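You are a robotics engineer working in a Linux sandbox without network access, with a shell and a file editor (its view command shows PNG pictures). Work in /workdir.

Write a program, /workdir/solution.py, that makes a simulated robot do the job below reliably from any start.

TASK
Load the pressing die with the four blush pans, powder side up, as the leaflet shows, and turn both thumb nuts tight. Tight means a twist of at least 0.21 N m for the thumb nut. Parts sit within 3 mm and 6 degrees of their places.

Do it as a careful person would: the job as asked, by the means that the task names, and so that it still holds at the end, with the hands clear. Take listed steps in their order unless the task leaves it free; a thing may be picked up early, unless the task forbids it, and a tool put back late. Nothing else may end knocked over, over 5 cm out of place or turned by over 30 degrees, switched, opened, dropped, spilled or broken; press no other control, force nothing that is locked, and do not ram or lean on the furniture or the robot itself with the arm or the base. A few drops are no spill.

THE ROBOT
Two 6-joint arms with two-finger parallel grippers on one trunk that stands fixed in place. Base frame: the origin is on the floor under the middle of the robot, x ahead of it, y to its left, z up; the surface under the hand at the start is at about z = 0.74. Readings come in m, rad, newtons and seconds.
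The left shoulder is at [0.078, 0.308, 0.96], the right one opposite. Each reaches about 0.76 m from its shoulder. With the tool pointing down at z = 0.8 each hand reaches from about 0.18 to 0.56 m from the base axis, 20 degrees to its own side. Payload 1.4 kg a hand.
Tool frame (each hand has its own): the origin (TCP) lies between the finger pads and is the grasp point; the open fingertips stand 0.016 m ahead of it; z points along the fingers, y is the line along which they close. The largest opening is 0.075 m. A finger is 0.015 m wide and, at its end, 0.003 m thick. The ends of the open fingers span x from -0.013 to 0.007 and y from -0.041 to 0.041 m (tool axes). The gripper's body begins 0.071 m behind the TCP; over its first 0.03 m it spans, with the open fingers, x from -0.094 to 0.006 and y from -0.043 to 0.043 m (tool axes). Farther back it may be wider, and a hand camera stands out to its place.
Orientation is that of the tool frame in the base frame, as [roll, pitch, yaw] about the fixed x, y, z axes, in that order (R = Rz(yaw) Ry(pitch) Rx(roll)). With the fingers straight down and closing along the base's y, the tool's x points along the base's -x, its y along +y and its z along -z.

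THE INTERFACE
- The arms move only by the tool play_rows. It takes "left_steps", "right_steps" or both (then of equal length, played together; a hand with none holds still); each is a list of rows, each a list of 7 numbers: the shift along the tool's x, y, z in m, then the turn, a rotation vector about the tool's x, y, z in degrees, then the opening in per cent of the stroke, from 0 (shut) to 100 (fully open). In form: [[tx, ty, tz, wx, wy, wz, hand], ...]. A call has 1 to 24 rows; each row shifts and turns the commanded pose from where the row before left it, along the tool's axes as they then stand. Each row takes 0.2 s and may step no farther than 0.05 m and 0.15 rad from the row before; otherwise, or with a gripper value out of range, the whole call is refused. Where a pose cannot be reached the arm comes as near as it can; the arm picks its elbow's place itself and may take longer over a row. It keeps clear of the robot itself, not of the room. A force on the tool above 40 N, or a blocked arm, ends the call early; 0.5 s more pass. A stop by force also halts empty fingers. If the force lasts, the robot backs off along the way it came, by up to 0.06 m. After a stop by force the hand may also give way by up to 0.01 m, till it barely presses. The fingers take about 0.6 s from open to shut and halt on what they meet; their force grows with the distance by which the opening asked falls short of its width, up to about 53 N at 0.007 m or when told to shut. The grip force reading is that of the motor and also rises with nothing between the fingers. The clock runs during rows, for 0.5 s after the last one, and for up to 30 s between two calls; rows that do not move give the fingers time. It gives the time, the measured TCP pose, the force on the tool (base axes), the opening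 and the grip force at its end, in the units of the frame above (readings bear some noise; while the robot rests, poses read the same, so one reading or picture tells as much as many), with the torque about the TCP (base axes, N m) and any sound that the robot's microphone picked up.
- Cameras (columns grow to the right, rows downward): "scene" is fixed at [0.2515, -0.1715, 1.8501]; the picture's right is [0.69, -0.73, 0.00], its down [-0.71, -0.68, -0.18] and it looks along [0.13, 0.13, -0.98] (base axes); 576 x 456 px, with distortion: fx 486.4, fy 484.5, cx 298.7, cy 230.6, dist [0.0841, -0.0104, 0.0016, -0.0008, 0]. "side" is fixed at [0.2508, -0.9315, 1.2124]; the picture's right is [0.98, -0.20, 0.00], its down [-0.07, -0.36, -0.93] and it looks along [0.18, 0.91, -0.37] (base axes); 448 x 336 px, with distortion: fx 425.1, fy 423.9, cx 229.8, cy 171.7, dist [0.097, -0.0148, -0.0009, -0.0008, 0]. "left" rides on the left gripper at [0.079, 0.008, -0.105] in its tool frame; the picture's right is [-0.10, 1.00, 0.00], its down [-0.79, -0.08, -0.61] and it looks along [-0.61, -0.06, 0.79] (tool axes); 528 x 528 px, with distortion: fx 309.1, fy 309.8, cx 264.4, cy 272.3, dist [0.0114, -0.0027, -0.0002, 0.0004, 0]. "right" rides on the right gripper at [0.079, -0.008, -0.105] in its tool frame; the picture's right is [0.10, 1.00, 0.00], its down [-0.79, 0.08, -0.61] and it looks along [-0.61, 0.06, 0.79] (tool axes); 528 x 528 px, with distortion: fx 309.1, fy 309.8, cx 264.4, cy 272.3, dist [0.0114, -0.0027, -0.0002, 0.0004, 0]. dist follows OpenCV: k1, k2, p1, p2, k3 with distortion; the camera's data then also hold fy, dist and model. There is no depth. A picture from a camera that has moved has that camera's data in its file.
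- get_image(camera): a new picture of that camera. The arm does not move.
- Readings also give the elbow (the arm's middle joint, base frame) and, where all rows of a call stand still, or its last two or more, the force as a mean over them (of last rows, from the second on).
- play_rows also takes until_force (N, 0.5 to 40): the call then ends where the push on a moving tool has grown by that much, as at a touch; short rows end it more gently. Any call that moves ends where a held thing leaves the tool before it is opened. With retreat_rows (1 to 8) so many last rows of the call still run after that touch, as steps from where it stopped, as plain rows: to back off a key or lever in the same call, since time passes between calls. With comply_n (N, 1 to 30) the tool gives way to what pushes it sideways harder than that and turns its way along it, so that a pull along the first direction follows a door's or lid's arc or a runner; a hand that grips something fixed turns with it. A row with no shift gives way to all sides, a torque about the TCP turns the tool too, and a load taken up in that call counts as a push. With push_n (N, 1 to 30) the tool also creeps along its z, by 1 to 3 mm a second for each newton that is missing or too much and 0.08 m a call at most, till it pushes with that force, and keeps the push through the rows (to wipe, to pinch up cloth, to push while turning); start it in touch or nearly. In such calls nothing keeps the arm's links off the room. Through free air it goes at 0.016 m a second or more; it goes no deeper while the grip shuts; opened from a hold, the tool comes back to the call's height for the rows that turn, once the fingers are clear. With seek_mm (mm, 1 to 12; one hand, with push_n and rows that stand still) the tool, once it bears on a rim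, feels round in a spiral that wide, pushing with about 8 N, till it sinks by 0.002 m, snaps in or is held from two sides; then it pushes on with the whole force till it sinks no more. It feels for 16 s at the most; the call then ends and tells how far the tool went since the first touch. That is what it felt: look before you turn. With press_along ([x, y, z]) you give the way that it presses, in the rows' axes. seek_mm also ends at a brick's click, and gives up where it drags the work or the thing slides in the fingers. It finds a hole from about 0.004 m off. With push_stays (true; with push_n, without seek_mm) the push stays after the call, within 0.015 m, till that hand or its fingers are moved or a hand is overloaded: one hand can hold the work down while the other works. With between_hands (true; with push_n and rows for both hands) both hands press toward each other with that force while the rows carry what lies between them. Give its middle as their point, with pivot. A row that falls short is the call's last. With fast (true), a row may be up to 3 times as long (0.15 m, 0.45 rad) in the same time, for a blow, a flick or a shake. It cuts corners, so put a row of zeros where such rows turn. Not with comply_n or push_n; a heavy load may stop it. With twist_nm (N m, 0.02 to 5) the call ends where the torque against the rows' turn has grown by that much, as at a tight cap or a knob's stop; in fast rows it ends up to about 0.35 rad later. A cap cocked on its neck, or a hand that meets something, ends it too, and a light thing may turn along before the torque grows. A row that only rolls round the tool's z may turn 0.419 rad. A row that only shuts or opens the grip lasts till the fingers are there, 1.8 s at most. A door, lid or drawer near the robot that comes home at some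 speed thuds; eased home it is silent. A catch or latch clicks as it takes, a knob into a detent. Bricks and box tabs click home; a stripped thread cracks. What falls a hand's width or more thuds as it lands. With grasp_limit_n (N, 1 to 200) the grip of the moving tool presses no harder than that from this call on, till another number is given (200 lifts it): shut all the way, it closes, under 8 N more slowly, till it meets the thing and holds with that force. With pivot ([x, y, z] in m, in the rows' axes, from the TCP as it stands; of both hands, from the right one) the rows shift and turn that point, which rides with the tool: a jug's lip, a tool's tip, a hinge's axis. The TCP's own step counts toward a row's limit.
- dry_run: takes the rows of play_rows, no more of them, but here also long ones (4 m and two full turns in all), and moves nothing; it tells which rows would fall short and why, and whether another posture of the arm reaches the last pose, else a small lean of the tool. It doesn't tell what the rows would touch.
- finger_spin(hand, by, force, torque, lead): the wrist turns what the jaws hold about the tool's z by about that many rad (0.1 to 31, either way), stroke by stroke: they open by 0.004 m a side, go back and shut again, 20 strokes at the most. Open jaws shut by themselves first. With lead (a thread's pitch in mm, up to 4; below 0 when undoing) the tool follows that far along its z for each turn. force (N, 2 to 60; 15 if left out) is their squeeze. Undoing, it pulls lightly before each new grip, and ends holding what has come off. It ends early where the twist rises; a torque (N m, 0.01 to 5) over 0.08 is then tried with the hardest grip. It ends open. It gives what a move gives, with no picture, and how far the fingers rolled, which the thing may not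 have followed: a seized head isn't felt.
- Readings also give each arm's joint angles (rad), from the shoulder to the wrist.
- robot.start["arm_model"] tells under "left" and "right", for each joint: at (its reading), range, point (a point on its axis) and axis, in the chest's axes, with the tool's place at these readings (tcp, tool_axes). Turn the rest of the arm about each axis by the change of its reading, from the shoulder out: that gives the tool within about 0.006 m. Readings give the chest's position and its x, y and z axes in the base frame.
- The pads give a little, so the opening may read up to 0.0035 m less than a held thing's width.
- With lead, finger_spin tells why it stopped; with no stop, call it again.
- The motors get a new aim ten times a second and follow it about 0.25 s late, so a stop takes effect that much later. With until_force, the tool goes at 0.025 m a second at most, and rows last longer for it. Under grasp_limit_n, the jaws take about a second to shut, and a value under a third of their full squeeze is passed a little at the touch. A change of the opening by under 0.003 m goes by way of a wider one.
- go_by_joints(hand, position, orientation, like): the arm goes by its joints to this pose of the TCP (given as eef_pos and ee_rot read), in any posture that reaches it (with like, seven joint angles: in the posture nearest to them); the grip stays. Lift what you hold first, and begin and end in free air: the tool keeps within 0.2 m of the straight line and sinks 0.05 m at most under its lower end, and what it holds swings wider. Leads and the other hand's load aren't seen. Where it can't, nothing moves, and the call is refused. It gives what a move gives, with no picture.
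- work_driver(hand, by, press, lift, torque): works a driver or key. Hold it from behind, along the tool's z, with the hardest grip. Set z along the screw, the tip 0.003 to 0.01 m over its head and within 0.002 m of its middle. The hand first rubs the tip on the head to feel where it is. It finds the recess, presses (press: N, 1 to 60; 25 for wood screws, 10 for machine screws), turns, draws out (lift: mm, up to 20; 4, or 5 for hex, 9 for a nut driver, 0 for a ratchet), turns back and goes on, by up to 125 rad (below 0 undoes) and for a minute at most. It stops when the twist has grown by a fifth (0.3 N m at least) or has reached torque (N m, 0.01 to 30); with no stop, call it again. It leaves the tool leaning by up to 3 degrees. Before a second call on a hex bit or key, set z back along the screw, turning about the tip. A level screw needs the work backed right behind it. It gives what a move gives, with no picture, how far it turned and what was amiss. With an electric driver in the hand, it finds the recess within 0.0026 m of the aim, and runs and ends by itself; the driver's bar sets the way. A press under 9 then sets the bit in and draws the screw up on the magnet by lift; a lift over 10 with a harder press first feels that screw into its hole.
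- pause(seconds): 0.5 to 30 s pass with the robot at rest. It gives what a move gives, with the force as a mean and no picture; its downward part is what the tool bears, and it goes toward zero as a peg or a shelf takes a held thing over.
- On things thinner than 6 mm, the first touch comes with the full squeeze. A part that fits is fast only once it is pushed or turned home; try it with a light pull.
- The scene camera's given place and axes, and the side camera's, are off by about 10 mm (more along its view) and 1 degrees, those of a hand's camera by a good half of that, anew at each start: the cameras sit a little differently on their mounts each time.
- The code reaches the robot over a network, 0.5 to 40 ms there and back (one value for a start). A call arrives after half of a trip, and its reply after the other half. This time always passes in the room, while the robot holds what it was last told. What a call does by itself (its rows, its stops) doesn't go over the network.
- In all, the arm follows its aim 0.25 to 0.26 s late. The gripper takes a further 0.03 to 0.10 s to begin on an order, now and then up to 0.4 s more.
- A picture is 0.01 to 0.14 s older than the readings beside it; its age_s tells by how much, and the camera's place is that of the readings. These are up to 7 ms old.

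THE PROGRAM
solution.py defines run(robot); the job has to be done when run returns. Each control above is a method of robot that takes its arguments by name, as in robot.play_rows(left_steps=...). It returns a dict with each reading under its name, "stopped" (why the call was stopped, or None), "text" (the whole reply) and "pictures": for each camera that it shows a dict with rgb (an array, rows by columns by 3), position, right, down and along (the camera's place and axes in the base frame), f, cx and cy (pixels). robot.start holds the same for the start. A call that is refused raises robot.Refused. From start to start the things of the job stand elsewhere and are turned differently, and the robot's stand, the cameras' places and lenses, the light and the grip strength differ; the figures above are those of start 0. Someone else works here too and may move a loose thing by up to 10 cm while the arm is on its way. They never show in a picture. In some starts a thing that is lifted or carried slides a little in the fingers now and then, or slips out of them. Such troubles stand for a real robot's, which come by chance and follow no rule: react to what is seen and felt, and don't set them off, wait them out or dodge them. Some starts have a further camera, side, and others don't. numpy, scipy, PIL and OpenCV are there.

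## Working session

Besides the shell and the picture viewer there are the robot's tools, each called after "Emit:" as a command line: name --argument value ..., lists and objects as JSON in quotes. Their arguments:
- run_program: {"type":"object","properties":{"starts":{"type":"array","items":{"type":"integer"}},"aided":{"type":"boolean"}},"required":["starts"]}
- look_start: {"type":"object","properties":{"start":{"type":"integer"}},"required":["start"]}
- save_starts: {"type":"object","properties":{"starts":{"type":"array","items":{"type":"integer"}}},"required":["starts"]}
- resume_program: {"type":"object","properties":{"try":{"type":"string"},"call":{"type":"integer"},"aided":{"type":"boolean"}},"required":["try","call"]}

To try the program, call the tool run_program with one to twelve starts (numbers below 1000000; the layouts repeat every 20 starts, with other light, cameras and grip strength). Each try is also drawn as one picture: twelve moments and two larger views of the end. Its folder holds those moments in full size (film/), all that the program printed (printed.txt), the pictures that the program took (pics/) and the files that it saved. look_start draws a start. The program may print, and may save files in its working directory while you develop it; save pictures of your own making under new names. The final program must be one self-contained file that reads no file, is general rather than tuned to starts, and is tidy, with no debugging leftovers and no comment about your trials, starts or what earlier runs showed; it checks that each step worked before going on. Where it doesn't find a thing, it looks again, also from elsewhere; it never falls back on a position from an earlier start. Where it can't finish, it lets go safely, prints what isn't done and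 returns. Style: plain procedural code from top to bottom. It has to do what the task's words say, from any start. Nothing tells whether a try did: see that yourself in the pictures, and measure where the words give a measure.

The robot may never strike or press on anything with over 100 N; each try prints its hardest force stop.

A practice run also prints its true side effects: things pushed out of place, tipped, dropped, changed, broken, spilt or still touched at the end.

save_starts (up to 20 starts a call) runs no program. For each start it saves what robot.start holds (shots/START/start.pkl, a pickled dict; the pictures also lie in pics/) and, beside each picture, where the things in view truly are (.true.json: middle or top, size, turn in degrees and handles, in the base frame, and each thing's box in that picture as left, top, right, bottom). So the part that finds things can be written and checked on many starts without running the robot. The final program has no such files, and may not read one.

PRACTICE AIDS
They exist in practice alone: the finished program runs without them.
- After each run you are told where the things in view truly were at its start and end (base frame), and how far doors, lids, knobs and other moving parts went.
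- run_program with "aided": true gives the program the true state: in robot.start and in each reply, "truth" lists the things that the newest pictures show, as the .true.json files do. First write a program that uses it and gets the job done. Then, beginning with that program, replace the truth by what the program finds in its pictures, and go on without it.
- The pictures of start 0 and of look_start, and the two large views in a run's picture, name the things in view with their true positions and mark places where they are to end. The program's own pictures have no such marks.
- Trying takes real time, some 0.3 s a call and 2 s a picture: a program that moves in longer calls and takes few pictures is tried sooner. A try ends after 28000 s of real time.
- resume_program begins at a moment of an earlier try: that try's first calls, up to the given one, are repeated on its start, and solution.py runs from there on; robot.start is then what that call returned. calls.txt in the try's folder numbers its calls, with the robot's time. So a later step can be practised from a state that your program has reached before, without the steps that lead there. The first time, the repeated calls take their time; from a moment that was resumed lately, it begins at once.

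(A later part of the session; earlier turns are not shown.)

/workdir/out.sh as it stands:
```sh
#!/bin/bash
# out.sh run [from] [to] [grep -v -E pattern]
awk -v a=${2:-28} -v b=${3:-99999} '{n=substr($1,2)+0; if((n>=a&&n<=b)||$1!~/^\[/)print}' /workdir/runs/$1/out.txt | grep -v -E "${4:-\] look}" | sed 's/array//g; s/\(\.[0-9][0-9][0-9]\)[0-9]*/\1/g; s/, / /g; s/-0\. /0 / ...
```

```bash
cd /workdir && cat src/50_motion.py src/55_look.py src/25_parts.py
```

```text
# ---------------------------------------------------------------- moving the arms

@functools.lru_cache(maxsize=None)
def gripper_points(gap):
    blocks = finger_blocks(gap)
    return np.vstack([skin(block, 0.004 if k % 5 < 2 else 0.012) for k, block in enumerate(blocks)]
                     + [skin(block, 0.01) for block in housing_blocks(gap)])


def room(world, points, without=(), floor=True):
    """Least distance of points from the things about, the leaflet behind the board, the robot's stand and (if floor) table and board."""
    behind = apply(inverse(place(world["board"])), points) - [0.163, 0, 0]
    least = min(np.maximum(0.35 * behind[:, 2] - behind[:, 0], np.abs(behind[:, 1]) - 0.215).min() if world["board"]["known"] else 1.0,
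                np.maximum(points[:, 0] - 0.14, points[:, 2] - 0.9).min(), points[:, 2].min() - TABLE if floor else 1.0, 0.04)
    points = points[points[:, 2] < 0.93]
    for thing in lying_about(world, without):
        if floor or thing["kind"] != "board":
            local = apply(inverse(place(thing)), points)
            local = local[(np.abs(local[:, :2]) < HALF[thing["kind"]][:2] + max(least, 0)).all(1)]
            if len(local):
                least = min(least, *(outside(solid, local).min() for solid in SHAPES[thing["kind"]]))
    return least


def between_arms(world, hand, points):
    """Least distance of points from the other arm."""
    other = world[HANDS[hand == "left"]]
    cloud = np.vstack([skin(block, 0.025) for block in arm_blocks(other, other["q"], other["gap"])])
    if other["load"] is not None:
        cloud = np.vstack([cloud, apply(place(other["load"]), SURFACE[other["load"]["kind"]])])
    return cKDTree(cloud).query(points, distance_upper_bound=0.1)[0].min()


def play(world, hand, path, hold=0, **options):
    """Lead an arm's aim through joint readings; gives why it was stopped, or None."""
    arm = world[hand]
    poses = [arm["aim"]]
    for T in [forward(hand, q)[0] for q in path]:
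        distance, angle = apart(poses[-1], T)
        count = int(max(distance / 0.048, angle / 0.145)) + 1
        poses += [blend(poses[-1], T, (k + 1) / count) for k in range(count)]
    poses += poses[-1:] * hold
    for first in range(0, len(poses) - 1, 24):
        part = poses[first:first + 25]
        steps = [twist_of(inverse(A) @ B) for A, B in zip(part, part[1:])]
        rows = [[*map(float, step[:3]), *map(float, step[3:] / DEG), arm["opening"]] for step in steps]
        reply = world["robot"].play_rows(**{hand + "_steps": rows}, **options)
        take_readings(world, reply)
        arm["aim"] = part[-1]
        if reply["stopped"]:
            print("stopped", reply["stopped"][:100])  #dbg
            if "left the tool" in reply["stopped"] and arm["load"] is not None:
                lose(world, hand)
            arm["aim"] = arm["read"]
            return reply["stopped"]
    return None


def aimed_joints(arm):
    return joints_for(arm["hand"], arm["aim"])[0]


def glide(world, hand, T, step=0.008, hold=0, **options):
    """Move the tool in a straight line to the true pose T."""
    arm = world[hand]
    A = true_links(arm, aimed_joints(arm))[0]
    distance, angle = apart(A, T)
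    count = int(max(distance, angle / 6) / step) + 1
    return play(world, hand, [readings_for(arm, blend(A, T, (k + 1) / count))[0] for k in range(count)], hold, **options)


def allow_for_lag(arm, share=0.5):
    """In free air, what the tool lacks to its aim is sag and friction; the next moves make up for a share of it."""
    arm["aim"] = blend(arm["aim"], arm["read"], share)


def float_to(world, hand, T, step=0.008):
    """Glide to a pose in free air and come to rest there."""
    glide(world, hand, T, step, hold=1)
    allow_for_lag(world[hand])


def settle(world, hand, T, within=0.0008, tries=3):
    for _ in range(tries):
        if apart(world[hand]["T"], T)[0] < within or apart(world[hand]["aim"], world[hand]["read"])[0] > 0.005:
            break
        allow_for_lag(world[hand], 0.7)
        glide(world, hand, T, 0.001)


def swing_path(hand, stops, pace):
    """Joint readings along the stops, starting and ending gently."""
    stops = np.array(stops)
    dense = np.vstack([stops[:1]] + [np.linspace(a, b, 13)[1:] for a, b in zip(stops, stops[1:])])
    poses = [forward(hand, q)[0] for q in dense]
    length = np.cumsum([0] + [max(np.array(apart(A, B)) / [1, 3]) + 1e-9 for A, B in zip(poses, poses[1:])])
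    count = int(length[-1] / pace) + 3
    speed = np.minimum(np.minimum(np.arange(count), np.arange(count)[::-1]) + 0.7, 2.7)
    return np.column_stack([np.interp(length[-1] * np.cumsum(speed) / speed.sum(), length, joint) for joint in dense.T])


def raised(arm, T, z):
    """Joint readings for a pose lifted to this height, drawn toward the shoulder as far as the reach needs."""
    inward = unit((arm_root(arm["hand"]) - T[:3, 3]) * [1, 1, 0])
    for back in np.arange(0, 0.2, 0.005):
        q, spare = readings_for(arm, shifted(T, UP * max(z - T[2, 3], 0) + back * inward))
        if spare > 0:
            return q
    return np.clip(readings_for(arm, shifted(T, UP * max(z - T[2, 3], 0)))[0], JOINT_LOW + [0.05, 0.05, 0.55, 0.05, 0.05, 0.05], JOINT_HIGH - 0.05)


def travel(world, hand, T):
    """Take the tool to the true pose T by the lowest way that is clear; False if there is none, or the arm was stopped."""
    arm = world[hand]
    load, start, goal = arm["load"], aimed_joints(arm), raised(arm, T, 0)
    points = gripper_points(round(max(arm["gap"], arm["opening"] * STROKE / 100), 3))[::2]
    if load is not None:
        points = np.vstack([points, apply(load["T"], SURFACE[load["kind"]][::2])])
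    ends = [true_links(arm, q)[0] for q in (arm["q"], goal)]
    at_ends = [room(world, apply(E, points)) for E in ends]
    for z in (0, 0.8, 0.82, 0.85, 0.88, 0.91, 0.95, 1.0):
        stops = [start, raised(arm, ends[0], z), raised(arm, ends[1], z), goal]
        poses = [true_links(arm, q)[0] for q in swing_path(hand, stops, 0.012)]
        needed = [min(0.016, *(min(free - 0.002, 0.004) + 0.2 * np.hypot(*(E - P)[:2, 3]) for free, E in zip(at_ends, ends))) for P in poses]
        if all(room(world, apply(P, points)) > need for P, need in zip(poses, needed)):
            path = swing_path(hand, stops, 0.04 if load is None else 0.025)
            swept = [skin(block, 0.04) for q in path[::2] for block in arm_blocks(arm, q, arm["gap"])[-7:]]
            if between_arms(world, hand, np.vstack(swept + [apply(P, points[::20]) for P in poses])) > 0.02:
                stopped = play(world, hand, path, hold=2)
                allow_for_lag(arm)
                return not stopped
    print("no way", hand, T[:3, 3], at_ends)  #dbg
    return False


def set_opening(world, hand, gap):
    world[hand]["opening"] = float(np.clip(100 * gap / STROKE, 0, 100))


def open_to(world, hand, gap, **options):
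    set_opening(world, hand, gap)
    play(world, hand, [], hold=4, **options)


def park(world, hand):
    """Swing an arm out to its side, clear of the other one and of the scene camera's view."""
    T = pose([0.2, 0.54 * SIDE[hand], 1.0], tool_axes(50 * DEG * SIDE[hand], 0))
    return apart(world[hand]["T"], T)[0] < 0.04 or travel(world, hand, T)


# ---------------------------------------------------------------- looking

# Tool poses from which a hand's camera overlooks its side of the table: x, y, z, heading, lean, opening.
OUTLOOKS = [(0.44, 0.16, 0.94, -10, 12, 0.075), (0.48, 0.3, 0.92, -35, 20, 0.04), (0.53, 0.22, 0.91, 0, 28, 0.015),
            (0.44, 0.02, 0.91, 25, 22, 0.075), (0.3, 0.14, 0.94, -10, 0, 0.015), (0.4, 0.36, 1.02, 0, 8, 0.075)]


def doubt(world, shot, body):
    """By how many pixels a body may lie off its expected place in the picture."""
    G = relative_sensitivity(world, [body], shot["camera"])
    M = inverse(place(shot["camera"])) @ place(body)
    points = apply(inverse(M), corners((-0.1, 0.1), (-0.1, 0.05), [0.22])) if body["kind"] == "board" else SURFACE[body["kind"]][::20]
    rates = pixel_rates(shot["lens"], M, points)
    return np.median(np.sqrt(np.einsum("mij,jk,mik->m", rates, G @ world["P"] @ G.T, rates)))


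def find_fingers(world, shot):
    """Learn from its own fingers how a hand's camera is mounted."""
    arm = world[shot["name"]]
    if not arm["known"]:
        shot["robot"][:] = 9.0
        arm["known"] = lock_on(world, shot, [arm]) and measure(world, shot, [arm], enough=0.8)
        mask_robot(world, shot)
    elif arm["load"] is None:
        measure(world, shot, [arm], enough=0.7)


def look(world, name, without=()):
    """Take a picture, and learn from the board, the die and the plates in it where its camera is."""
    for again in (False, True):
        if again and name in HANDS:
            play(world, name, [], hold=2)
        shot = new_shot(world, name, world["robot"].get_image(camera=name)["pictures"][name])
        if name in HANDS:
            loosen(world, world[name], (1 + 5 * again) * np.array([0.0005] * 3 + [0.0015] * 3))
            find_fingers(world, shot)
        if not world["board"]["known"]:
            shot["placed"] = find_board(world, shot)
            break
        marks = [thing for thing in lying_about(world, without) if thing["kind"] in ("board", "die", *PLATES)]
        dd = doubt(world, shot, world["board"])  #dbg
        near = doubt(world, shot, world["board"]) < 4.5 and not again
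        shot["placed"] = (near or lock_on(world, shot, marks)) and measure(world, shot, marks, (7, 4, 2.5), overall=0.55)
        print("look", name, "doubt %.1f" % dd, [(b["kind"][:3], None if b.get("match") is None else round(float(b["match"]), 2)) for b in marks])  #dbg
        if shot["placed"] or sum(len(visible_edges(world, shot, mark, place(mark))) for mark in marks) < 60:
            break
        print("unplaced", name, again)  #dbg
    if shot["placed"]:
        learn_grey(world, shot)
    return shot


def sharpness(world, shot, thing):
    """Pixels per metre with which the picture shows a thing; 0 if much of it is hidden."""
    T = place(thing)
    seen = in_sight(world, shot, apply(T, own_edges(shot, thing["kind"], T)[:, :3]), [thing, world["board"]])
    return shot["lens"][0] / np.linalg.norm(T[:3, 3] - place(shot["camera"])[:3, 3]) if seen.mean() > 0.85 else 0.0


def spun_toward(T, way):
    """The pose turned about its own z, so that its x points as near as it can along this way."""
    local = way @ T[:3, :3]
    return T @ pose(R=turn(UP * np.arctan2(local[1], local[0])))


def review(world, shot, thing):
    """Recognise a thing anew where it is thought to lie; it counts as missing if it isn't there."""
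    before = place(thing)
    if thing["kind"] in PLATES and measure(world, shot, [thing], (6, 4, 2.5), 0.6):
        return True
    score, T = recognise(world, shot, thing, before[:3, 3], np.arctan2(before[1, 0], before[0, 0]))
    print("review", thing["kind"], round(score, 2), None if T is None else ((T[:3, 3] * 1000).round(1), T[:3, 2].round(2)))  #dbg
    thing["known"] = score > 0.85 and score > score_needed(world, thing["kind"], T) - 0.1
    if thing["known"]:
        adopt(world, shot, thing, spun_toward(T, before[:3, 0]) if thing["kind"] in SMALL_PARTS else T, score)
    return thing["known"]


def take_stock(world, shot):
    """Note what a picture shows of the loose things: those it shows better than before, or not in their place, and missing ones."""
    if shot["placed"]:
        for thing in lying_about(world):
            if thing["kind"] in (*SMALL_PARTS, *PLATES) and thing["parent"] is None:
                sharp = sharpness(world, shot, thing)
                if sharp > 1.3 * thing["sharpness"] or sharp > 0 and likeness(world, shot, thing["kind"], place(thing), 0.002) < 0.6:
                    review(world, shot, thing)
        find_missing(world, shot, [*PLATES, "tray", *SMALL_PARTS])


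def look_over(world, hand, k):
    """Look over the table from an outlook; several of them also show how this arm and its camera err."""
    x, y, z, heading, lean, gap = OUTLOOKS[k]
    set_opening(world, hand, gap)
    T = pose([x, y * SIDE[hand], z], tool_axes(heading * DEG * SIDE[hand], lean * DEG))
    return look(world, hand) if travel(world, hand, T) else None


def viewpoint(world, hand, point, distance):
    """A free tool pose from which the hand's camera looks down on a point; None if there is none."""
    arm, out, options = world[hand], point - arm_root(hand), []
    for heading, lean, farther in itertools.product(np.arange(-90, 91, 15) * DEG, np.arange(-5, 46, 10) * DEG, (0, 0.03, 0.07, 0.12)):
        R = tool_axes(np.arctan2(out[1], out[0]) + heading, lean)
        T = pose(point - R @ apply(world["cameras"][hand]["T"], (distance + farther) * unit([0, -0.42, 1])), R)
        if readings_for(arm, T)[1] > 0.003:
            options.append((abs(heading) + 2 * abs(lean - 15 * DEG) + 15 * farther, T))
    for _, T in sorted(options, key=lambda option: option[0]):
        body = np.vstack([skin(block, 0.03) for block in arm_blocks(arm, readings_for(arm, T)[0], arm["gap"])])
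        if grip_room(world, T, arm["gap"], ()) > 0.015 and between_arms(world, hand, body) > 0.03:
            return T
    return None


def look_at(world, hand, point, without=(), distance=0.2):
    T = viewpoint(world, hand, point, distance)
    return look(world, hand, without) if T is not None and travel(world, hand, T) else None


# ---------------------------------------------------------------- the parts and the gripper

TABLE, BOARD_TOP = 0.74, 0.752
PLATFORM, POST_TOP = 0.022, 0.0897
POSTS = (-0.098, 0.098)
POCKETS = (-0.063, -0.021, 0.021, 0.063)
PLATES = ("nest plate", "guide plate", "pressure bar")
SMALL_PARTS = {"blush pan": 4, "brass punch": 4, "thumb nut": 2, "thrust collar": 2}


def plate(half_width, half_height, post_hole, pocket):
    holes = [(0.0, y, post_hole) for y in POSTS] + [(0.0, y, pocket) for y in POCKETS if pocket]
    return [slab((half_width, 0.112), (-half_height, half_height), 0.003, holes=holes)]


SHAPES = {
    "board": [slab((0.144, 0.309), (-0.012, 0.0), 0.0085, rims=(0, 1), gap=0.006),
              slab((0.0066, 0.0353), (0.0, 0.0002), 0.0001, (-0.132, 0.26), rims=(0, 1))],
    "die": [slab((0.045, 0.12), (0.001, 0.014), 0.003, rims=(0.4, 0.7)),
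            slab((0.023, 0.1118), (0.014, PLATFORM), 0.002, rims=(0.4, 0.7)),
            slab((0.0061, 0.0401), (0.014, 0.0142), 0.0001, (-0.0345, 0.0), rims=(0, 1))]
    + [disc(0.004, (PLATFORM, 0.067), (0.0, y), rims=(0, 0)) for y in POSTS]
    + [disc(0.00385, (0.067, POST_TOP), (0.0, y), rims=(0, 1)) for y in POSTS],
    "nest plate": plate(0.025, 0.003, 0.00436, 0.0163),
    "guide plate": plate(0.025, 0.007, 0.00443, 0.01725),
    "pressure bar": plate(0.015, 0.006, 0.0043, 0),
    "blush pan": [disc(0.016, (-0.0048, 0.0048), rims=(0.5, 0)), disc(0.0154, (-0.005, 0.005), rims=(0, 1))],
    "brass punch": [disc(0.0165, (-0.01, 0.013)), disc(0.0148, (-0.013, -0.01), rims=(1, 0))],
    "thrust collar": [disc(0.01, (-0.005, 0.005), bore=0.0044)],
    "thumb nut": [disc(0.0147, (-0.0045, 0.0085), bore=0.004), disc(0.008, (-0.0085, -0.0045), bore=0.004, rims=(1, 0))],
    "tray": [slab((0.09, 0.095), (-0.0175, 0.0175), 0.012)],
}

# Sections of a finger: tool z, the x of its back and front edge, and its thickness.
FINGER = np.array([[16.6, -6, 5.1, 3.0], [5, -16.5, 5.2, 5.0], [-11, -31, 5.3, 7.8], [-30, -52, 5.4, 15.7],
                   [-47, -80, 5.5, 21.5], [-63, -94, 6, 23]]) / 1000
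# Lines of a finger that stand out in the hand's camera: x, y from the pad, z.
FINGER_LINES = [np.array(line) / 1000 for line in (
    [[5.11, 3.2, 15], [5.17, 4.95, 5], [5.24, 6.7, -5], [5.27, 7.8, -11], [5.33, 11.5, -20], [5.39, 15.65, -30], [5.47, 20.6, -42]],
    [[-8.16, 0.25, 14], [-15.53, 0.18, 6], [-24.45, 0.59, -4], [-34.59, 1.34, -15], [-45.42, 2.07, -27]],
    [[5.11, 0.9, 16.63], [5.11, 1.9, 16.63]])]
STROKE = 0.0755


def corners(xs, ys, zs):
    return np.array([[x, y, z] for z in zs for y in ys for x in xs])


def finger_blocks(gap):
    """The fingers as convex blocks of eight corners, in the tool's axes."""
    return [np.vstack([corners((back, front), (side * gap / 2, side * (gap / 2 + thick)), [z]) for z, back, front, thick in pair])
            for side in (1, -1) for pair in zip(FINGER, FINGER[1:])]


def housing_blocks(gap):
    wide = max(0.043, gap / 2 + 0.025)
    camera = corners(*[(-0.012, 0.012), (-0.021, 0.021), (-0.012, 0.012)]) @ turn([0, 0.66, 0]) + [0.0876, 0, -0.116]
    return [corners((-0.095, 0.008), (-wide, wide), (-0.085, -0.058)), corners((-0.075, -0.013), (-0.031, 0.031), (-0.2, -0.085)),
            corners((-0.013, 0.08), (-0.013, 0.013), (-0.125, -0.115)), camera]


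def skin(block, spacing):
    """Points on the faces of a block."""
    cube = block.reshape(2, 2, 2, 3)
    steps = [np.linspace(0, 1, 2 + int(np.linalg.norm(np.diff(cube, axis=k), axis=-1).max() / spacing)) for k in range(3)]
    points = np.einsum("ai,bj,ck,ijkd->abcd", *[np.column_stack([1 - s, s]) for s in steps], cube)
    on_face = np.ones(points.shape[:3], bool)
    on_face[1:-1, 1:-1, 1:-1] = False
    return points[on_face]


def finger_edges(gap):
    rows = []
    for side in (1, -1):
        for line in FINGER_LINES:
            line = (line + [0, gap / 2, 0]) * [1, side, 1]
            for a, b in zip(line, line[1:]):
                count = 2 + int(np.linalg.norm(b - a) / 0.002)
                rows += [[*(a + (b - a) * (i + 0.5) / count), *((b - a) / count), 1.0] for i in range(count)]
    return np.array(rows)


def extent(kind):
    """Half the size of a part along its own axes, and the middle of that box."""
    low = np.min([[*(solid["at"] - solid["half"]), solid["z"][0]] for solid in SHAPES[kind]], 0)
    high = np.max([[*(solid["at"] + solid["half"]), solid["z"][1]] for solid in SHAPES[kind]], 0)
    return (high - low) / 2, (high + low) / 2


def surface(kind):
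    """Points on a part's outside."""
    points = []
    for solid in SHAPES[kind]:
        outline = slab(solid["half"], solid["z"], solid["corner"], rims=(1, 0), gap=0.006)["rim"][:, :2]
        outline = outline[::2] if kind in SMALL_PARTS else outline
        (z0, z1), rings = solid["z"], []
        rings += [(1.0, z) for z in np.linspace(z0, z1, 2 + int((z1 - z0) / 0.004))]
        rings += [(scale, z) for z in (z0, z1) for scale in (0.25, 0.5, 0.75)]
        points += [np.column_stack([scale * outline + solid["at"], np.full(len(outline), z)]) for scale, z in rings]
    return np.vstack(points)


HALF = {kind: extent(kind)[0] for kind in SHAPES}
SURFACE = {kind: surface(kind) for kind in SHAPES}
```

```bash
cd /workdir && cat src/45_search.py; cat exp/dbg.py exp/log.py exp/resume.py resume.sh
```

```text
# ---------------------------------------------------------------- searching a picture

# Ranges of warmth (red over blue), pinkness and brightness, as logarithms against the grey of the board.
COLOURS = {
    "board": ((-0.2, 0.19), (-0.14, 0.14), (-0.6, 0.45)),
    "arm": ((-9, 9), (-9, 9), (-9, -0.65)),
    "tray": ((-9, 0.3), (-9, 0.3), (-9, -0.5)),
    "nest plate": ((-0.15, 0.2), (-0.12, 0.12), (0.2, 9)),
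    "guide plate": ((-9, -0.35), (-9, 9), (-9, 9)),
    "pressure bar": ((0.5, 9), (0.6, 9), (-9, 9)),
    "blush pan": ((0.12, 0.75), (0.14, 0.58), (-0.7, 9)),
    "brass punch": ((0.6, 9), (-9, 0.13), (-1.2, 9)),
    "thrust collar": ((0.06, 0.27), (-0.12, 0.06), (-0.45, 9)),
    "thumb nut": ((-0.25, 0.45), (-0.2, 0.2), (-9, -0.42)),
}
TURNS, MARGIN = 8, 48


def colour_map(world, shot, rgb, kind):
    """How much each pixel looks like a kind of part, from 0 to 1."""
    r, g, b = cv2.split(np.log((rgb + 6) / world["grey"].get(shot["name"], np.float32([137, 135, 130]))))
    fit = 1.0
    for value, (low, high), soft in zip((r - b, r - g + 0.56 * (b - g), g), COLOURS[kind], (0.08, 0.08, 0.2)):
        fit = fit * np.clip(0.5 + np.minimum(value - low, high - value) / soft, 0, 1)
    if kind == "brass punch":
        fit = np.maximum(fit, (g > 0.38) & (g - b > 0.12) & (r - g < 0.5 * (g - b)))
    return fit


def edge_maps(rgb):
    """For each direction, where the picture has an edge across it."""
    gx, gy = cv2.Sobel(rgb, -1, 1, 0) / 4, cv2.Sobel(rgb, -1, 0, 1) / 4
    xx, xy, yy = [np.einsum("ijk,ijk->ij", a, b) for a, b in ((gx, gx), (gx, gy), (gy, gy))]
    power = xx + yy + 1e-3
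    clear = power / (cv2.dilate(power, np.ones((3, 3))) + 16 ** 2)
    maps = []
    for a in np.arange(TURNS) * np.pi / TURNS:
        c, s = float(np.cos(a)), float(np.sin(a))
        m = clear * np.square(np.square((c * c * xx + 2 * c * s * xy + s * s * yy) / power))
        maps.append(2 * (cv2.GaussianBlur(m, (0, 0), 0.8) - cv2.blur(m, (13, 13))))
    return maps


def evidence(world, shot, shrink):
    """Edge and colour maps of the shrunk picture, with an empty margin."""
    if shrink not in shot["maps"]:
        height, width = np.array(shot["robot"].shape) // shrink
        rgb = cv2.resize(shot["rgb"][:height * shrink, :width * shrink], (width, height), interpolation=cv2.INTER_AREA)
        colours = [cv2.GaussianBlur(colour_map(world, shot, rgb, kind), (0, 0), 0.7) - 0.5 for kind in COLOURS]
        free = shot["robot"][shrink // 2::shrink, shrink // 2::shrink][:height, :width] > 8
        shot["maps"][shrink] = np.pad(np.float32(edge_maps(rgb) + colours) * free, ((0, 0), (MARGIN, MARGIN), (MARGIN, MARGIN)))
    return shot["maps"][shrink]


def pattern(shot, kind, T, edges):
    """What a body should look like, in its own axes: point, tangent, weight and colour (-1 for an edge)."""
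    view = unit(apply(inverse(T), place(shot["camera"])[:3, 3]))
    weights = edges[:, 6] * np.linalg.norm(np.cross(edges[:, 3:6], view), axis=1)
    rows = [np.column_stack([edges[:, :6], weights / max(weights.sum(), 1e-9), -np.ones(len(edges))])]
    if kind in SMALL_PARTS:
        points = SURFACE[kind][SURFACE[kind][:, 2] > (0.004 if kind == "blush pan" else -1)]
        middle, first = np.array([0, 0, 0.005 if kind == "blush pan" else 0]), unit(np.cross(view, [0.01, 0, 1]))
        ways = np.array([np.cos(a) * first + np.sin(a) * np.cross(view, first) for a in np.arange(20) * np.pi / 10])
        rim = points[np.argmax(points @ ways.T, 0)] - middle
        inside, around = middle + np.vstack([0.55 * rim, 0.8 * rim]), middle + rim + 0.004 * ways
    elif kind == "arm":
        inward = np.sign(-edges[::2, :1] * edges[::2, 1:2]) * [0, 0.002, 0]
        inside, around = edges[::2, :3] + inward, edges[::2, :3] - inward
    elif kind in COLOURS:
        solid = SHAPES[kind][0]
        rim = slab(solid["half"], solid["z"], rims=(0, 1), gap=solid["half"].sum() / 12)["rim"]
        out = np.cross(rim[:, 3:6], UP) / np.linalg.norm(rim[:, 3:6], axis=1)[:, None] * solid["half"].min()
        inside, around = rim[:, :3] - 0.16 * out, rim[:, :3] + 0.16 * out + 0.006 * out / solid["half"].min() - [0, 0, 0.006]
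    else:
        return rows[0]
    shown = np.clip(4 * view[2], 0, 1) if kind == "blush pan" else 1.0
    for points, sign in ((inside, shown), (around, -shown)):
        rows.append(np.hstack([points, np.tile([0, 0, 0, sign / len(points), list(COLOURS).index(kind)], (len(points), 1))]))
    return np.vstack(rows)


def slide(world, shot, rows, M, shrink, reach):
    """Best score of a pattern within so many pixels of where the pose M (in the camera's axes) puts it, and its pixels there."""
    maps, reach = evidence(world, shot, shrink), min(int(round(reach / shrink)), MARGIN // 2)
    pixels, _, normal, _ = edge_pixels(shot["lens"], M, rows)
    layer = np.where(rows[:, 7] < 0, np.round(np.arctan2(normal[:, 1], normal[:, 0]) * TURNS / np.pi) % TURNS, TURNS + rows[:, 7]).astype(int)
    corner = np.round((pixels + 0.5) / shrink - 0.5).astype(int) + MARGIN - reach
    windows = np.lib.stride_tricks.sliding_window_view(maps, (2 * reach + 1,) * 2, (1, 2))
    ok = (corner >= 0).all(1) & (corner < windows.shape[2:0:-1]).all(1) & (apply(M, rows[:, :3])[:, 2] > 0.03)
    scores = np.tensordot(np.float32(rows[ok, 6]), windows[layer[ok], corner[ok, 1], corner[ok, 0]], 1)
    row, column = np.unravel_index(np.argmax(scores), scores.shape)
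    return float(scores[row, column]), shrink * np.array([column - reach, row - reach])


def likeness(world, shot, kind, T, reach=0.0):
    """Score of a part at this pose, or within so many metres of it in the picture."""
    M = inverse(place(shot["camera"])) @ T
    return slide(world, shot, pattern(shot, kind, T, own_edges(shot, kind, T)), M, 1, reach * shot["lens"][0] / np.linalg.norm(M[:3, 3]))[0]


def twist_for_shift(shot, rows, M, shift, prior):
    """The likeliest twist that moves a pattern by these pixels."""
    pixels = project(shot["lens"], apply(M, rows[:, :3]))
    near = np.argsort(np.linalg.norm(pixels - shot["lens"][2:4], axis=1))[:max(len(rows) // 2, 10)]
    rates = pixel_rates(shot["lens"], M, rows[near, :3]).reshape(-1, 6)
    return prior @ np.linalg.solve(np.eye(6) + rates.T @ rates @ prior / len(near), rates.T @ np.tile(shift, len(near)) / len(near))


def lock_on(world, shot, bodies, tries=150):
    """Move a rigid group of bodies onto its image, from as far off as the filter allows."""
    C, T = place(shot["camera"]), place(bodies[0])
    patterns, edges = [], []
    for body in bodies:
        D = inverse(T) @ place(body)
        own = finger_edges(body["gap"]) if body["kind"] == "arm" else own_edges(shot, body["kind"], place(body))[::1 + (len(bodies) > 1)]
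        for rows, pile in ((pattern(shot, body["kind"], place(body), own), patterns), (own, edges)):
            pile.append(np.hstack([apply(D, rows[:, :3]), rows[:, 3:6] @ D[:3, :3].T, rows[:, 6:]]))
    rows, edges = np.vstack(patterns), np.vstack(edges)
    G = relative_sensitivity(world, bodies[:1], shot["camera"])
    prior = G @ world["P"] @ G.T + 1e-10 * np.eye(6)
    rates = pixel_rates(shot["lens"], inverse(C) @ T, rows[:, :3])
    spread = np.median(np.sqrt(np.einsum("mij,jk,mik->m", rates, prior, rates)))
    poses, scale = [T], 1.0
    information = np.linalg.inv(prior + np.diag([0.002] * 3 + [0.004] * 3) ** 2)

    def oddness(guess):
        twist = twist_of(inverse(T) @ guess)
        return twist @ information @ twist

    while True:
        shrink, tried = int(np.clip(round(spread * scale / 7), 1, 6)), []
        for k, twist in enumerate(world["random"].multivariate_normal(np.zeros(6), prior * scale ** 2, tries)):
            guess = poses[k % len(poses)] @ twisted(twist * (k >= len(poses)))
            score, shift = slide(world, shot, rows, inverse(C) @ guess, shrink, 3 * spread * scale)
            guess = guess @ twisted(twist_for_shift(shot, rows, inverse(C) @ guess, shift, prior))
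            tried.append((score - 0.004 * oddness(guess), guess))
        poses = [guess for _, guess in sorted(tried, key=lambda entry: -entry[0])[:6]]
        scale *= 0.5
        if spread * scale < 3.5 and scale < 0.5:
            break
    fits = []
    for guess in poses:
        moving = world["things"] if bodies[0]["kind"] == "board" else bodies
        shown = edges if bodies[0]["kind"] == "arm" else edges[in_sight(world, shot, apply(guess, edges[:, :3]), moving)]
        if len(shown) >= 14:
            twists, _, _, shares = fit_edges(shot, [(shown, guess)], prior / 4, (6, 4, 2.5))
            guess = guess @ twisted(twists[0])
            fits.append((slide(world, shot, rows, inverse(C) @ guess, 1, 0)[0] - 0.002 * oddness(guess), shares[0], guess))
    _, share, best = max(fits, key=lambda fit: fit[0], default=(0, 0, T))
    for _ in range(3 if share > 0.45 else 0):
        G = relative_sensitivity(world, bodies[:1], shot["camera"])
        miss = twist_of(inverse(place(bodies[0])) @ place(shot["camera"]) @ inverse(C) @ best)
        nudge(world, world["P"] @ G.T @ np.linalg.solve(G @ world["P"] @ G.T + 1e-8 * np.eye(6), miss))
    return share > 0.45


def learn_grey(world, shot):
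    """Take the board's colour as this camera's grey."""
    points = apply(place(world["board"]), corners(np.linspace(-0.13, 0.13, 14), np.linspace(-0.29, 0.29, 30), [0.001]))
    points = points[in_sight(world, shot, points)]
    if len(points) > 40:
        pixels = project(shot["lens"], apply(inverse(place(shot["camera"])), points))
        world["grey"][shot["name"]] = np.median(sample(shot["rgb"], pixels), 0) + 6
        shot["maps"] = {}


def on_sight_line(shot, point, z):
    eye = place(shot["camera"])[:3, 3]
    return eye + (point - eye) * (z - eye[2]) / min(point[2] - eye[2], -1e-3)


def spots(world, shot, kind, count):
    """The places where the picture, seen from above, has a patch like this kind of part; for a plate also its direction."""
    step, half = 0.002, HALF[kind]
    xs, ys = np.arange(0.15, 0.9, step), np.arange(-0.66, 0.66, step)
    points = np.stack(np.broadcast_arrays(xs[:, None], ys, TABLE + 0.008 + 1.5 * half[2] + 0.01 * (kind in PLATES)), -1)
    local = apply(inverse(place(shot["camera"])), points)
    pixels = project(shot["lens"], local)
    seen = (local[..., 2] > 0.03) & (sample(np.pad(shot["robot"][1:-1, 1:-1], 1), pixels) > 8)
    rgb = sample(cv2.GaussianBlur(shot["rgb"], (0, 0), 0.6), pixels)
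    colour = np.float32(np.where(seen, colour_map(world, shot, rgb, kind), 0.4 * (kind == "tray")))
    span = np.arange(-int(1.6 * half.max() / step) - 2, int(1.6 * half.max() / step) + 3) * step
    xy = np.stack(np.meshgrid(span, span, indexing="ij"), -1)
    yaws, scores = [0.0] if kind in SMALL_PARTS else np.arange(0, np.pi, 10 * DEG), []
    for yaw in yaws:
        off = outside_flat(SHAPES[kind][0], xy @ turn(UP * yaw)[:2, :2], kind != "thumb nut")
        inside, around = np.float32(off < -0.001), np.float32((off > 0.001) & (off < 0.009))
        scores.append(cv2.filter2D(colour, -1, inside / inside.sum() - around / around.sum()))
    if kind in SMALL_PARTS:
        ring = np.exp(-(off / 0.0015) ** 2)
        layer = np.round(np.arctan2(xy[..., 0], xy[..., 1]) * TURNS / np.pi) % TURNS
        parts = [cv2.filter2D(m * seen, -1, np.float32(ring * (layer == k) / ring[layer == k].sum())) for k, m in enumerate(edge_maps(rgb))]
        scores[0] = scores[0] + np.sort(parts, 0)[:5].mean(0)
    score, found = np.max(scores, 0), []
    for _ in range(count):
        i, j = np.unravel_index(np.argmax(score), score.shape)
        if score[i, j] < 0.22:
            break
        found.append((points[i, j], yaws[np.argmax([s[i, j] for s in scores])]))
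        cv2.circle(score, (int(j), int(i)), int(1.6 * half[0] / step), 0, -1)
    return found


def resting_poses(world, shot, thing, point, yaw):
    """The ways a thing seen at this point can lie, each with a bonus for how usual it is."""
    kind, half = thing["kind"], HALF[thing["kind"]]
    if kind not in SMALL_PARTS:
        ground = at_rest(world, thing, pose(point, turn(UP * yaw)))[2, 3]
        return [(pose(on_sight_line(shot, point, ground + lift), turn(UP * (yaw + a * DEG))), 15 * lift)
                for lift in ((0, 0.008) if kind in PLATES else (0,)) for a in np.arange(-7.5, 8, 1.5)]
    ring = np.array([[np.cos(a), np.sin(a)] for a in np.arange(12) * np.pi / 6])
    heights = np.round(ground_height(world, point[:2] + np.vstack([0.01 * ring, 0.03 * ring]), [thing]), 3)
    levels = np.unique(heights)
    ways = [(0, 0, level, 0.12) for level in levels] + [(180, 0, level, 0.0) for level in levels if kind != "thrust collar"]
    ways += [(90, a, level, 0.0) for level in levels for a in range(0, 180 if kind == "thrust collar" else 360, 20)]
    ways += [(tilt, a, level, 0.0) for level in levels[:-1] for tilt in (18, 32, 48, 62) for a in range(0, 360, 30)
             if heights[12 + a // 30] <= level < heights[12 + (a // 30 + 6) % 12]]
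    poses = []
    for tilt, toward, level, bonus in ways:
        R = turn(UP * toward * DEG) @ turn([0, tilt * DEG, 0])
        poses.append((pose(on_sight_line(shot, point, level - (SURFACE[kind] @ R[2]).min()), R), bonus))
    return poses


def recognise(world, shot, thing, point, yaw=0.0, reach=0.012):
    """Score and pose of the resting thing that best explains the picture around a point."""
    kind, C = thing["kind"], place(shot["camera"])
    per_metre = shot["lens"][0] / np.linalg.norm(point - C[:3, 3])
    shrink, tried = int(np.clip(round(0.0011 * per_metre), 1, 3)), []
    for T, bonus in resting_poses(world, shot, thing, point, yaw):
        rows = pattern(shot, kind, T, own_edges(shot, kind, T))
        score, shift = slide(world, shot, rows, inverse(C) @ T, shrink, reach * per_metre)
        way = C[:3, :3] @ sight_lines(shot["lens"], project(shot["lens"], apply(inverse(C), T[:3, 3])) + shift)[0]
        tried.append((score + bonus, pose(on_sight_line(shot, C[:3, 3] + way, T[2, 3]), T[:3, :3]), bonus))
    best = (0.0, None)
    for _, T, bonus in sorted(tried, key=lambda entry: -entry[0])[:8]:
        for _ in range(2):
            edges = visible_edges(world, shot, thing, T)
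            if len(edges) >= 14:
                T = T @ twisted(fit_edges(shot, [(edges, T)], resting_spread(kind, T), (1.5 + shrink,))[0][0])
        score = bonus + likeness(world, shot, kind, T)
        if kind == "tray":
            score /= max(len(edges) / len(own_edges(shot, kind, T)), 0.4)
        if kind in SMALL_PARTS:
            sunk = [at_rest(world, thing, shifted(T, d))[2, 3] - T[2, 3] for d in corners((-0.003, 0.003), (-0.003, 0.003), [0])]
            score -= 30 * np.clip(max(min(sunk), -max(sunk)) - 0.002, 0, 0.008)
        if score > best[0]:
            best = (score, T)
    return best


def resting_spread(kind, T):
    """Covariance of a resting thing's twist: it keeps its height, and its tilt unless it leans on something."""
    level = abs(T[2, 2]) > 0.99
    tilt = 0.003 if level else 0.02 if abs(T[2, 2]) < 0.1 else 0.15
    spread = np.array([0.004, 0.004, 0.004 if kind in PLATES else 0.0005 if level else 0.001, tilt, tilt, 0.03 if level else 0.15])
    R = block_diag(T[:3, :3], T[:3, :3])
    return R.T @ np.diag(spread ** 2) @ R


def adopt(world, shot, thing, T, score):
    """Enter a recognised thing in the filter."""
    set_body(world, thing, T, np.zeros(6), seen_from=world["board"])
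    thing.update(score=score, sharpness=shot["lens"][0] / np.linalg.norm(T[:3, 3] - place(shot["camera"])[:3, 3]))
    world["P"][thing["slot"], thing["slot"]] += resting_spread(thing["kind"], T)
    measure(world, shot, [thing], (2.5,), 0.3)


def free_spot(world, point, thing):
    """Whether no other known part accounts for this point."""
    return all(outside(SHAPES[other["kind"]][0], apply(inverse(place(other)), point)) > 0.004
               for other in world["things"] if other["known"] and other is not thing and other["kind"] in SMALL_PARTS)


def score_needed(world, kind, T):
    """The plates' holes and the label look somewhat like small parts, so a find there has to be a plain one."""
    on_label = outside_flat(SHAPES["board"][1], apply(inverse(place(world["board"])), T[:3, 3])[:2]) < 0.003
    return 1.35 if kind in SMALL_PARTS and (on_label or ground_height(world, T[None, :2, 3])[0] > BOARD_TOP + 0.003) else 0.95


def find_missing(world, shot, kinds):
    """Look through a whole picture for the things of these kinds that are missing, or were seen only faintly."""
    for kind in kinds:
        open_ones = [thing for thing in world["things"] if thing["kind"] == kind and not (thing["known"] and thing["score"] > 1.2)]
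        if open_ones:
            open_ones.sort(key=lambda thing: -thing["score"] if thing["known"] else 0)
            places = spots(world, shot, kind, 2 * SMALL_PARTS.get(kind, 0) + 4)
            found = [recognise(world, shot, open_ones[-1], point, yaw) for point, yaw in places if free_spot(world, point, open_ones[-1])]
            for score, T in sorted(found, key=lambda entry: -entry[0]):
                if open_ones and score > 0.95 and score > score_needed(world, kind, T) and free_spot(world, T[:3, 3], open_ones[-1]):
                    thing = open_ones.pop()
                    if not thing["known"] or score > thing["score"]:
                        print("found", kind, round(score, 2), (T[:3, 3] * 1000).round(), T[:3, 2].round(2))  #dbg
                        adopt(world, shot, thing, T, score)


def find_board(world, shot):
    """Find the board anywhere in front of the robot, with the die on its middle."""
    board, die = world["board"], world["die"]
    set_body(world, board, pose([0.5, 0.0, BOARD_TOP]), [0.06, 0.12, 1e-4, 1e-4, 1e-4, 0.08])
    set_body(world, die, place(board) @ pose([-0.005, 0, 0]), [0.002, 0.002, 1e-4, 1e-4, 1e-4, 0.015], seen_from=board)
    found = lock_on(world, shot, [board, die]) and measure(world, shot, [board, die], enough=0.4)
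    board["known"] = die["known"] = found
    if found:
        learn_grey(world, shot)
    return found


np.set_printoptions(precision=4,suppress=True,linewidth=200)
WEB=1
def hl(T):
    y=T[:3,1];hd=np.arctan2(-y[0],y[1]);R=turn([-np.arcsin(y[2]),0,0])@turn(-UP*hd)@T[:3,:3];return 'h%d l%d b%d'%(round(hd/DEG),round(np.arctan2(R[0,2],-R[2,2])/DEG),round(np.arcsin(y[2])/DEG))
def mm(v): return (np.asarray(v)*1000).round(1)

import pickle, traceback, os, time
class Logged:
    def __init__(s, r):
        s._r = r; s.start = r.start; s.Refused = r.Refused; s.log = [('start', {'offset': globals().get('OFFSET', 0)}, s._slim(r.start))]; s.snaps = {}
    def _slim(s, rep):
        out = dict(rep)
        out['pictures'] = {c: {k: (cv2.imencode('.png', v)[1] if k == 'rgb' else v) for k, v in p.items()} for c, p in (rep.get('pictures') or {}).items()}
        return out
    def snap(s):
        if _W and s.log[-1][0] == 'get_image': s.snaps[len(s.log) - 1] = pickle.dumps(dict(_W[0], robot=None))
    def __getattr__(s, n):
        f = getattr(s._r, n)
        def g(**k):
            s.snap(); rep = f(**k); s.log.append((n, k, s._slim(rep)))
            for l in rep['text'].split('\n'):
                if 'sound' in l or 'heard' in l: print('SOUND', l)
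            return rep
        return g
_LOG = [None]; _W = []
_run = run; _print = print; _TXT = []; _new_world = new_world
def new_world(robot):
    _W.append(_new_world(robot)); return _W[0]
def print(*a, **k):
    _TXT.append('[%d] ' % (len(_LOG[0].log) - 1 + globals().get('OFFSET', 0)) + ' '.join(' '.join(str(x) for x in a).split()).replace('[ ', '['))
def run(robot):
    r = Logged(robot); _LOG[0] = r
    try:
        _run(r)
    except Exception:
        _TXT.append(traceback.format_exc())
    finally:
        r.snap(); open('out.txt', 'w').write('\n'.join(_TXT) + '\n'); _print('\n'.join(_TXT[-1:])[-300:], 'cpu %d' % time.process_time())
        pickle.dump((r.log, r.snaps), open('log.pkl', 'wb'))
def run(robot):
    w=pickle.loads(zlib.decompress(base64.b64decode(SNAP)));w['robot']=robot;_W.append(w)
    for h in HANDS: w[h]['opening']=0. if w[h]['load'] is not None else min(100,100*w[h]['gap']/STROKE)
    load_die(w);finish(w)
#!/bin/bash
# resume.sh RUN CALL [extra exp file]
cd /workdir; python3 - $1 $2 <<'P'
import pickle,sys,base64,zlib
log,snaps=pickle.load(open(f'runs/{sys.argv[1]}/log.pkl','rb'));off=log[0][1].get('offset',0)
open('tmp/snap.py','w').write("import pickle,zlib,base64\nOFFSET=%s\nSNAP=%r\n"%(sys.argv[2],base64.b64encode(zlib.compress(snaps[int(sys.argv[2])-off]))))
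P
./build.sh tmp/snap.py ${3:-exp/resume.py}
```

```bash
cd /workdir && grep -n "pick" runs/019_start41/out.txt | cut -c1-140 | head -30; echo; grep -n "pick" runs/019_start44/out.txt | cut -c1-140 | head
```

```text
47:[28] pick nest plate left [0.549 0.298 0.763] h-90 l30 b0 cost 1.6
71:[59] pick blush pan left [0.453 0.01 0.757] h-30 l36 b0 cost 1.8
96:[86] pick blush pan left [0.395 0.006 0.752] h-11 l50 b0 cost 0.8
101:[88] pick blush pan left [0.347 0.024 0.746] h-47 l18 b0 cost 0.8
104:[90] pick blush pan left [0.333 0.029 0.745] h-47 l18 b0 cost 0.7
120:[110] pick blush pan right [0.664 -0.161 0.757] h15 l36 b0 cost 2.0
136:[132] pick blush pan right [0.543 -0.22 0.757] h15 l42 b0 cost 2.3
158:[154] pick guide plate left [0.551 0.214 0.767] h-90 l30 b0 cost 3.1
168:[174] pick guide plate left [0.3 0.057 0.747] h-45 l30 b0 cost 2.2
178:[191] pick guide plate left [0.301 0.057 0.747] h-45 l30 b0 cost 2.2
188:[208] pick guide plate left [0.3 0.056 0.747] h-46 l30 b0 cost 2.2
198:[225] pick guide plate left [0.3 0.055 0.747] h-46 l30 b0 cost 2.2
208:[242] pick guide plate left [0.299 0.056 0.747] h-45 l30 b0 cost 2.2
218:[262] pick guide plate left [0.299 0.056 0.747] h-46 l30 b0 cost 2.2
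228:[279] pick guide plate left [0.299 0.056 0.747] h-46 l30 b0 cost 2.2
238:[296] pick guide plate left [0.299 0.056 0.747] h-46 l30 b0 cost 2.2
248:[314] pick guide plate left [0.299 0.056 0.747] h-46 l30 b0 cost 2.2
258:[332] pick guide plate left [0.299 0.055 0.747] h-46 l30 b0 cost 2.2
268:[350] pick guide plate left [0.298 0.055 0.747] h-46 l30 b0 cost 2.2
278:[368] pick guide plate left [0.298 0.056 0.747] h-46 l30 b0 cost 2.2
289:[385] pick guide plate left [0.299 0.056 0.747] h-46 l30 b0 cost 2.2

42:[28] pick nest plate left [0.548 0.199 0.764] h-90 l42 b0 cost 1.9
69:[62] pick blush pan right [0.435 -0.069 0.757] h30 l30 b0 cost 1.8
84:[85] pick blush pan right [0.336 -0.18 0.745] h30 l18 b0 cost 0.7
112:[114] pick blush pan right [0.663 -0.342 0.757] h-1 l30 b0 cost 1.3
135:[138] pick blush pan right [0.495 -0.397 0.745] h-75 l12 b0 cost 1.2
152:[161] pick guide plate left [0.551 0.113 0.767] h-90 l42 b0 cost 3.5
161:[176] pick guide plate left [0.551 0.112 0.768] h-89 l42 b0 cost 3.0
188:[211] pick guide plate right [0.471 -0.038 0.758] h-4 l25 b0 cost 2.7
```

```bash
cd /workdir && ./out.sh 019_start41 150 210; echo ------; ./out.sh 019_start44 158 400
```

```text
[150] load off .3 share 1.00 1.0 [0 0 -.1 -1.2 1.2 1.1] gap 30.4
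[150] low 0 1 [2 -1 4.2] lag [1.7 -.1 2.8] [1 2 4]
[154] seated? blush pan 1.0 1.0 1.35
[154] pick guide plate left [.551 .214 .767] h-90 l30 b0 cost 3.1
[163] gripped gap 10.1 of 9.5 off [.1 -.5 -.1] [.88 .37 2.02] 50.2
[166] load off 2.7 share .22 .581 [1.9 -.4 2.5 -1.5 -240.8 2.3] gap 7.6
[168] load off 2.0 share .65 .652 [.4 .5 .3 5.9 -16.2 6.6] gap 7.6
[168] put down [.300 .056 .747 ] [0 0 1] h-45 l15 b0
[174] pick guide plate left [.3 .057 .747] h-45 l30 b0 cost 2.2
[180] gripped gap 9.7 of 9.5 off [0 -1.2 0 ] [-.64 .82 2.51] 49.9
[183] load off 1.2 share .19 .606 [1.9 -.2 3.2 -1.2 -257.8 4 ] gap 7.3
[185] load off 1.9 share .67 .661 [.4 .3 .4 7.5 -17.6 7.9] gap 7.3
[185] put down [.300 .055 .747 ] [0 0 1] h-45 l14 b0
[191] pick guide plate left [.301 .057 .747] h-45 l30 b0 cost 2.2
[197] gripped gap 9.5 of 9.5 off [.3 -.6 .4] [-1.12 .98 2.89] 49.7
[200] load off 1.0 share .21 .595 [2.1 .2 2.8 7.7 -230.2 6.7] gap 7.3
[202] load off .8 share .63 .624 [.1 0 .1 .9 -5 -.6] gap 7.3
[202] put down [.300 .055 .747 ] [0 0 1] h-45 l17 b0
[208] pick guide plate left [.3 .056 .747] h-46 l30 b0 cost 2.2
------
[161] seated? blush pan .5 .88 1.34
[161] pick guide plate left [.551 .113 .767] h-90 l42 b0 cost 3.5
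[172] gripped gap 11.9 of 9.5 off [.2 -.4 .1] [1.1 .25 3.61] 50.6
[174] stopped stopped in row 6 left hand: the held thing left the tool; the commanded pose is now the measured o
[174] The guide plate slipped from the fingers.
[174] search guide plate [.549 .127 .752 ]
[176] found guide plate 1.38 [551 112 768] [0 0 1]
[176] pick guide plate left [.551 .112 .768] h-89 l42 b0 cost 3.0
[184] gripped gap 10.7 of 9.5 off [-.1 -.7 .7] [.99 .66 2.91] 50.8
[187] load off 3.3 share .30 .749 [0 .2 -.1 -.7 -.1 -.3] gap 7.0
[190] load off 3.2 share .26 .749 [0 0 0 0 0 0] gap 7.0
[192] load off 3.4 share .33 .749 [0 0 0 0 0 0] gap 7.0
[192] line [-2 1.9 67 ]
[194] load off 2.9 share .27 .749 [0 0 0 0 0 0] gap 7.0
[194] line [-1.5 1.1 64.3]
[196] load off 2.9 share .28 .432 [3.1 16 23.5 20.9 -493.9 5.7] gap 7.0
[196] line [18.2 16.2 49.7]
[199] load off 2.0 share .40 .432 [0 0 0 -.1 .2 -.1] gap 7.0
[199] line [-57.2 46.9 44.7]
[201] low 0 0 [-56.6 48.5 36.9] lag [1.9 -.5 1.6] [0 0 -1]
[203] low 0 0 [-54 45.3 14 ] lag [-.1 .1 1.2] [-1 0 -3]
[205] low 0 0 [-48.9 41.6 -4.4] lag [1.5 -.6 2.2] [-2 1 -2]
[209] seated? guide plate 1.0 .36 .09
[211] seated? guide plate 1.1 .37 .07
[211] pick guide plate right [.471 -.038 .758] h-4 l25 b0 cost 2.7
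[219] gripped gap 9.3 of 9.5 off [.2 0 -.6] [-1.04 -.94 1.68] 49.6
[222] load off 8.5 share .45 .658 [1.5 .2 3.6 -13.6 -177.2 .3] gap 7.8
[224] Not done: 1 x guide plate not in place; 4 x brass punch not in place; 1 x pressure bar not in place; 2 x thrust collar not in place; 2 x thumb nut not in place
```

```bash
cd /workdir && for r in runs/01[4-9]*; do echo $r; grep -A12 "pick guide\|pick nest" $r/out.txt | grep -E "pick (guide|nest)|gripped|load off" | awk '/pick/{n=0} {if(n++<3)print}' | head -12 | sed 's/\(\.[0-9][0-9][0-9]\)[0-9]*/\1/g' | cut -c1-110 | grep -v gripped; done
```

```text
runs/014_start10
[28] pick nest plate left [0.551 0.35 0.763] h90 l24 b0 cost 1.2
[38] load off 1.3 share 0.59 0.605 [-0.4 0.2 0.3 0.5 -1.2 2.1] gap 8.3
runs/015_start10
[28] pick nest plate left [0.551 0.35 0.763] h90 l24 b0 cost 1.2
[42] load off 2.4 share 0.62 0.621 [-0.6 0.2 0. 0.2 -13.6 -1.4] gap 8.9
[146] pick guide plate left [0.552 0.265 0.767] h-90 l24 b0 cost 2.4
[160] load off 1.6 share 0.54 0.506 [0.2 0.1 -0.7 -0.8 -9. -1.5] gap 9.6
runs/016_start10
[28] pick nest plate left [0.551 0.35 0.763] h90 l24 b0 cost 1.2
[39] load off 3.0 share 0.64 0.606 [-0.5 0.7 -0.7 1.1 -11.2 4.3] gap 9.2
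[155] pick guide plate left [0.553 0.265 0.767] h-90 l24 b0 cost 2.4
[165] load off 4.1 share 0.53 0.515 [-0.6 -0.6 1.3 1.9 -69.6 3.7] gap 8.6
runs/017_start10
runs/018_start10
runs/019_start30
[28] pick nest plate left [0.551 0.352 0.763] h90 l24 b0 cost 1.2
[40] load off 2.9 share 0.68 0.675 [-0.3 0. -0.7 -2.1 -15.6 -2.3] gap 9.9
[175] pick guide plate left [0.552 0.267 0.767] h-90 l24 b0 cost 2.4
[184] load off 4.3 share 0.58 0.601 [-0. -0.3 1.8 7.2 -99.2 8.5] gap 8.2
runs/019_start41
[28] pick nest plate left [0.549 0.298 0.763] h-90 l30 b0 cost 1.6
[39] load off 2.0 share 0.62 0.616 [-0.5 -0.1 -0.3 0.9 2.9 0.3] gap 8.2
[154] pick guide plate left [0.551 0.214 0.767] h-90 l30 b0 cost 3.1
[166] load off 2.7 share 0.22 0.581 [1.9 -0.4 2.5 -1.5 -240.8 2.3] gap 7.6
[174] pick guide plate left [0.3 0.057 0.747] h-45 l30 b0 cost 2.2
[183] load off 1.2 share 0.19 0.606 [1.9 -0.2 3.2 -1.2 -257.8 4. ] gap 7.3
[191] pick guide plate left [0.301 0.057 0.747] h-45 l30 b0 cost 2.2
[200] load off 1.0 share 0.21 0.595 [2.1 0.2 2.8 7.7 -230.2 6.7] gap 7.3
runs/019_start44
[28] pick nest plate left [0.548 0.199 0.764] h-90 l42 b0 cost 1.9
[40] load off 0.8 share 0.80 0.806 [-0. 0. -0.6 -2.2 -5.2 -2.2] gap 8.1
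[161] pick guide plate left [0.551 0.113 0.767] h-90 l42 b0 cost 3.5
[176] pick guide plate left [0.551 0.112 0.768] h-89 l42 b0 cost 3.0
[187] load off 3.3 share 0.30 0.749 [-0. 0.2 -0.1 -0.7 -0.1 -0.3] gap 7.0
[211] pick guide plate right [0.471 -0.038 0.758] h-4 l25 b0 cost 2.7
[222] load off 8.5 share 0.45 0.658 [1.5 0.2 3.6 -13.6 -177.2 0.3] gap 7.8
runs/019_start49
[28] pick nest plate left [0.545 0.355 0.763] h90 l24 b0 cost 1.1
[37] load off 0.7 share 0.67 0.666 [0.1 0.2 0.1 -1.7 -3.1 -0.7] gap 8.7
[152] pick guide plate left [0.545 0.271 0.767] h-90 l24 b0 cost 2.3
[162] load off 9.6 share 0.68 0.646 [1.7 0.3 1.7 1.7 -160.7 -0.6] gap 7.5
```

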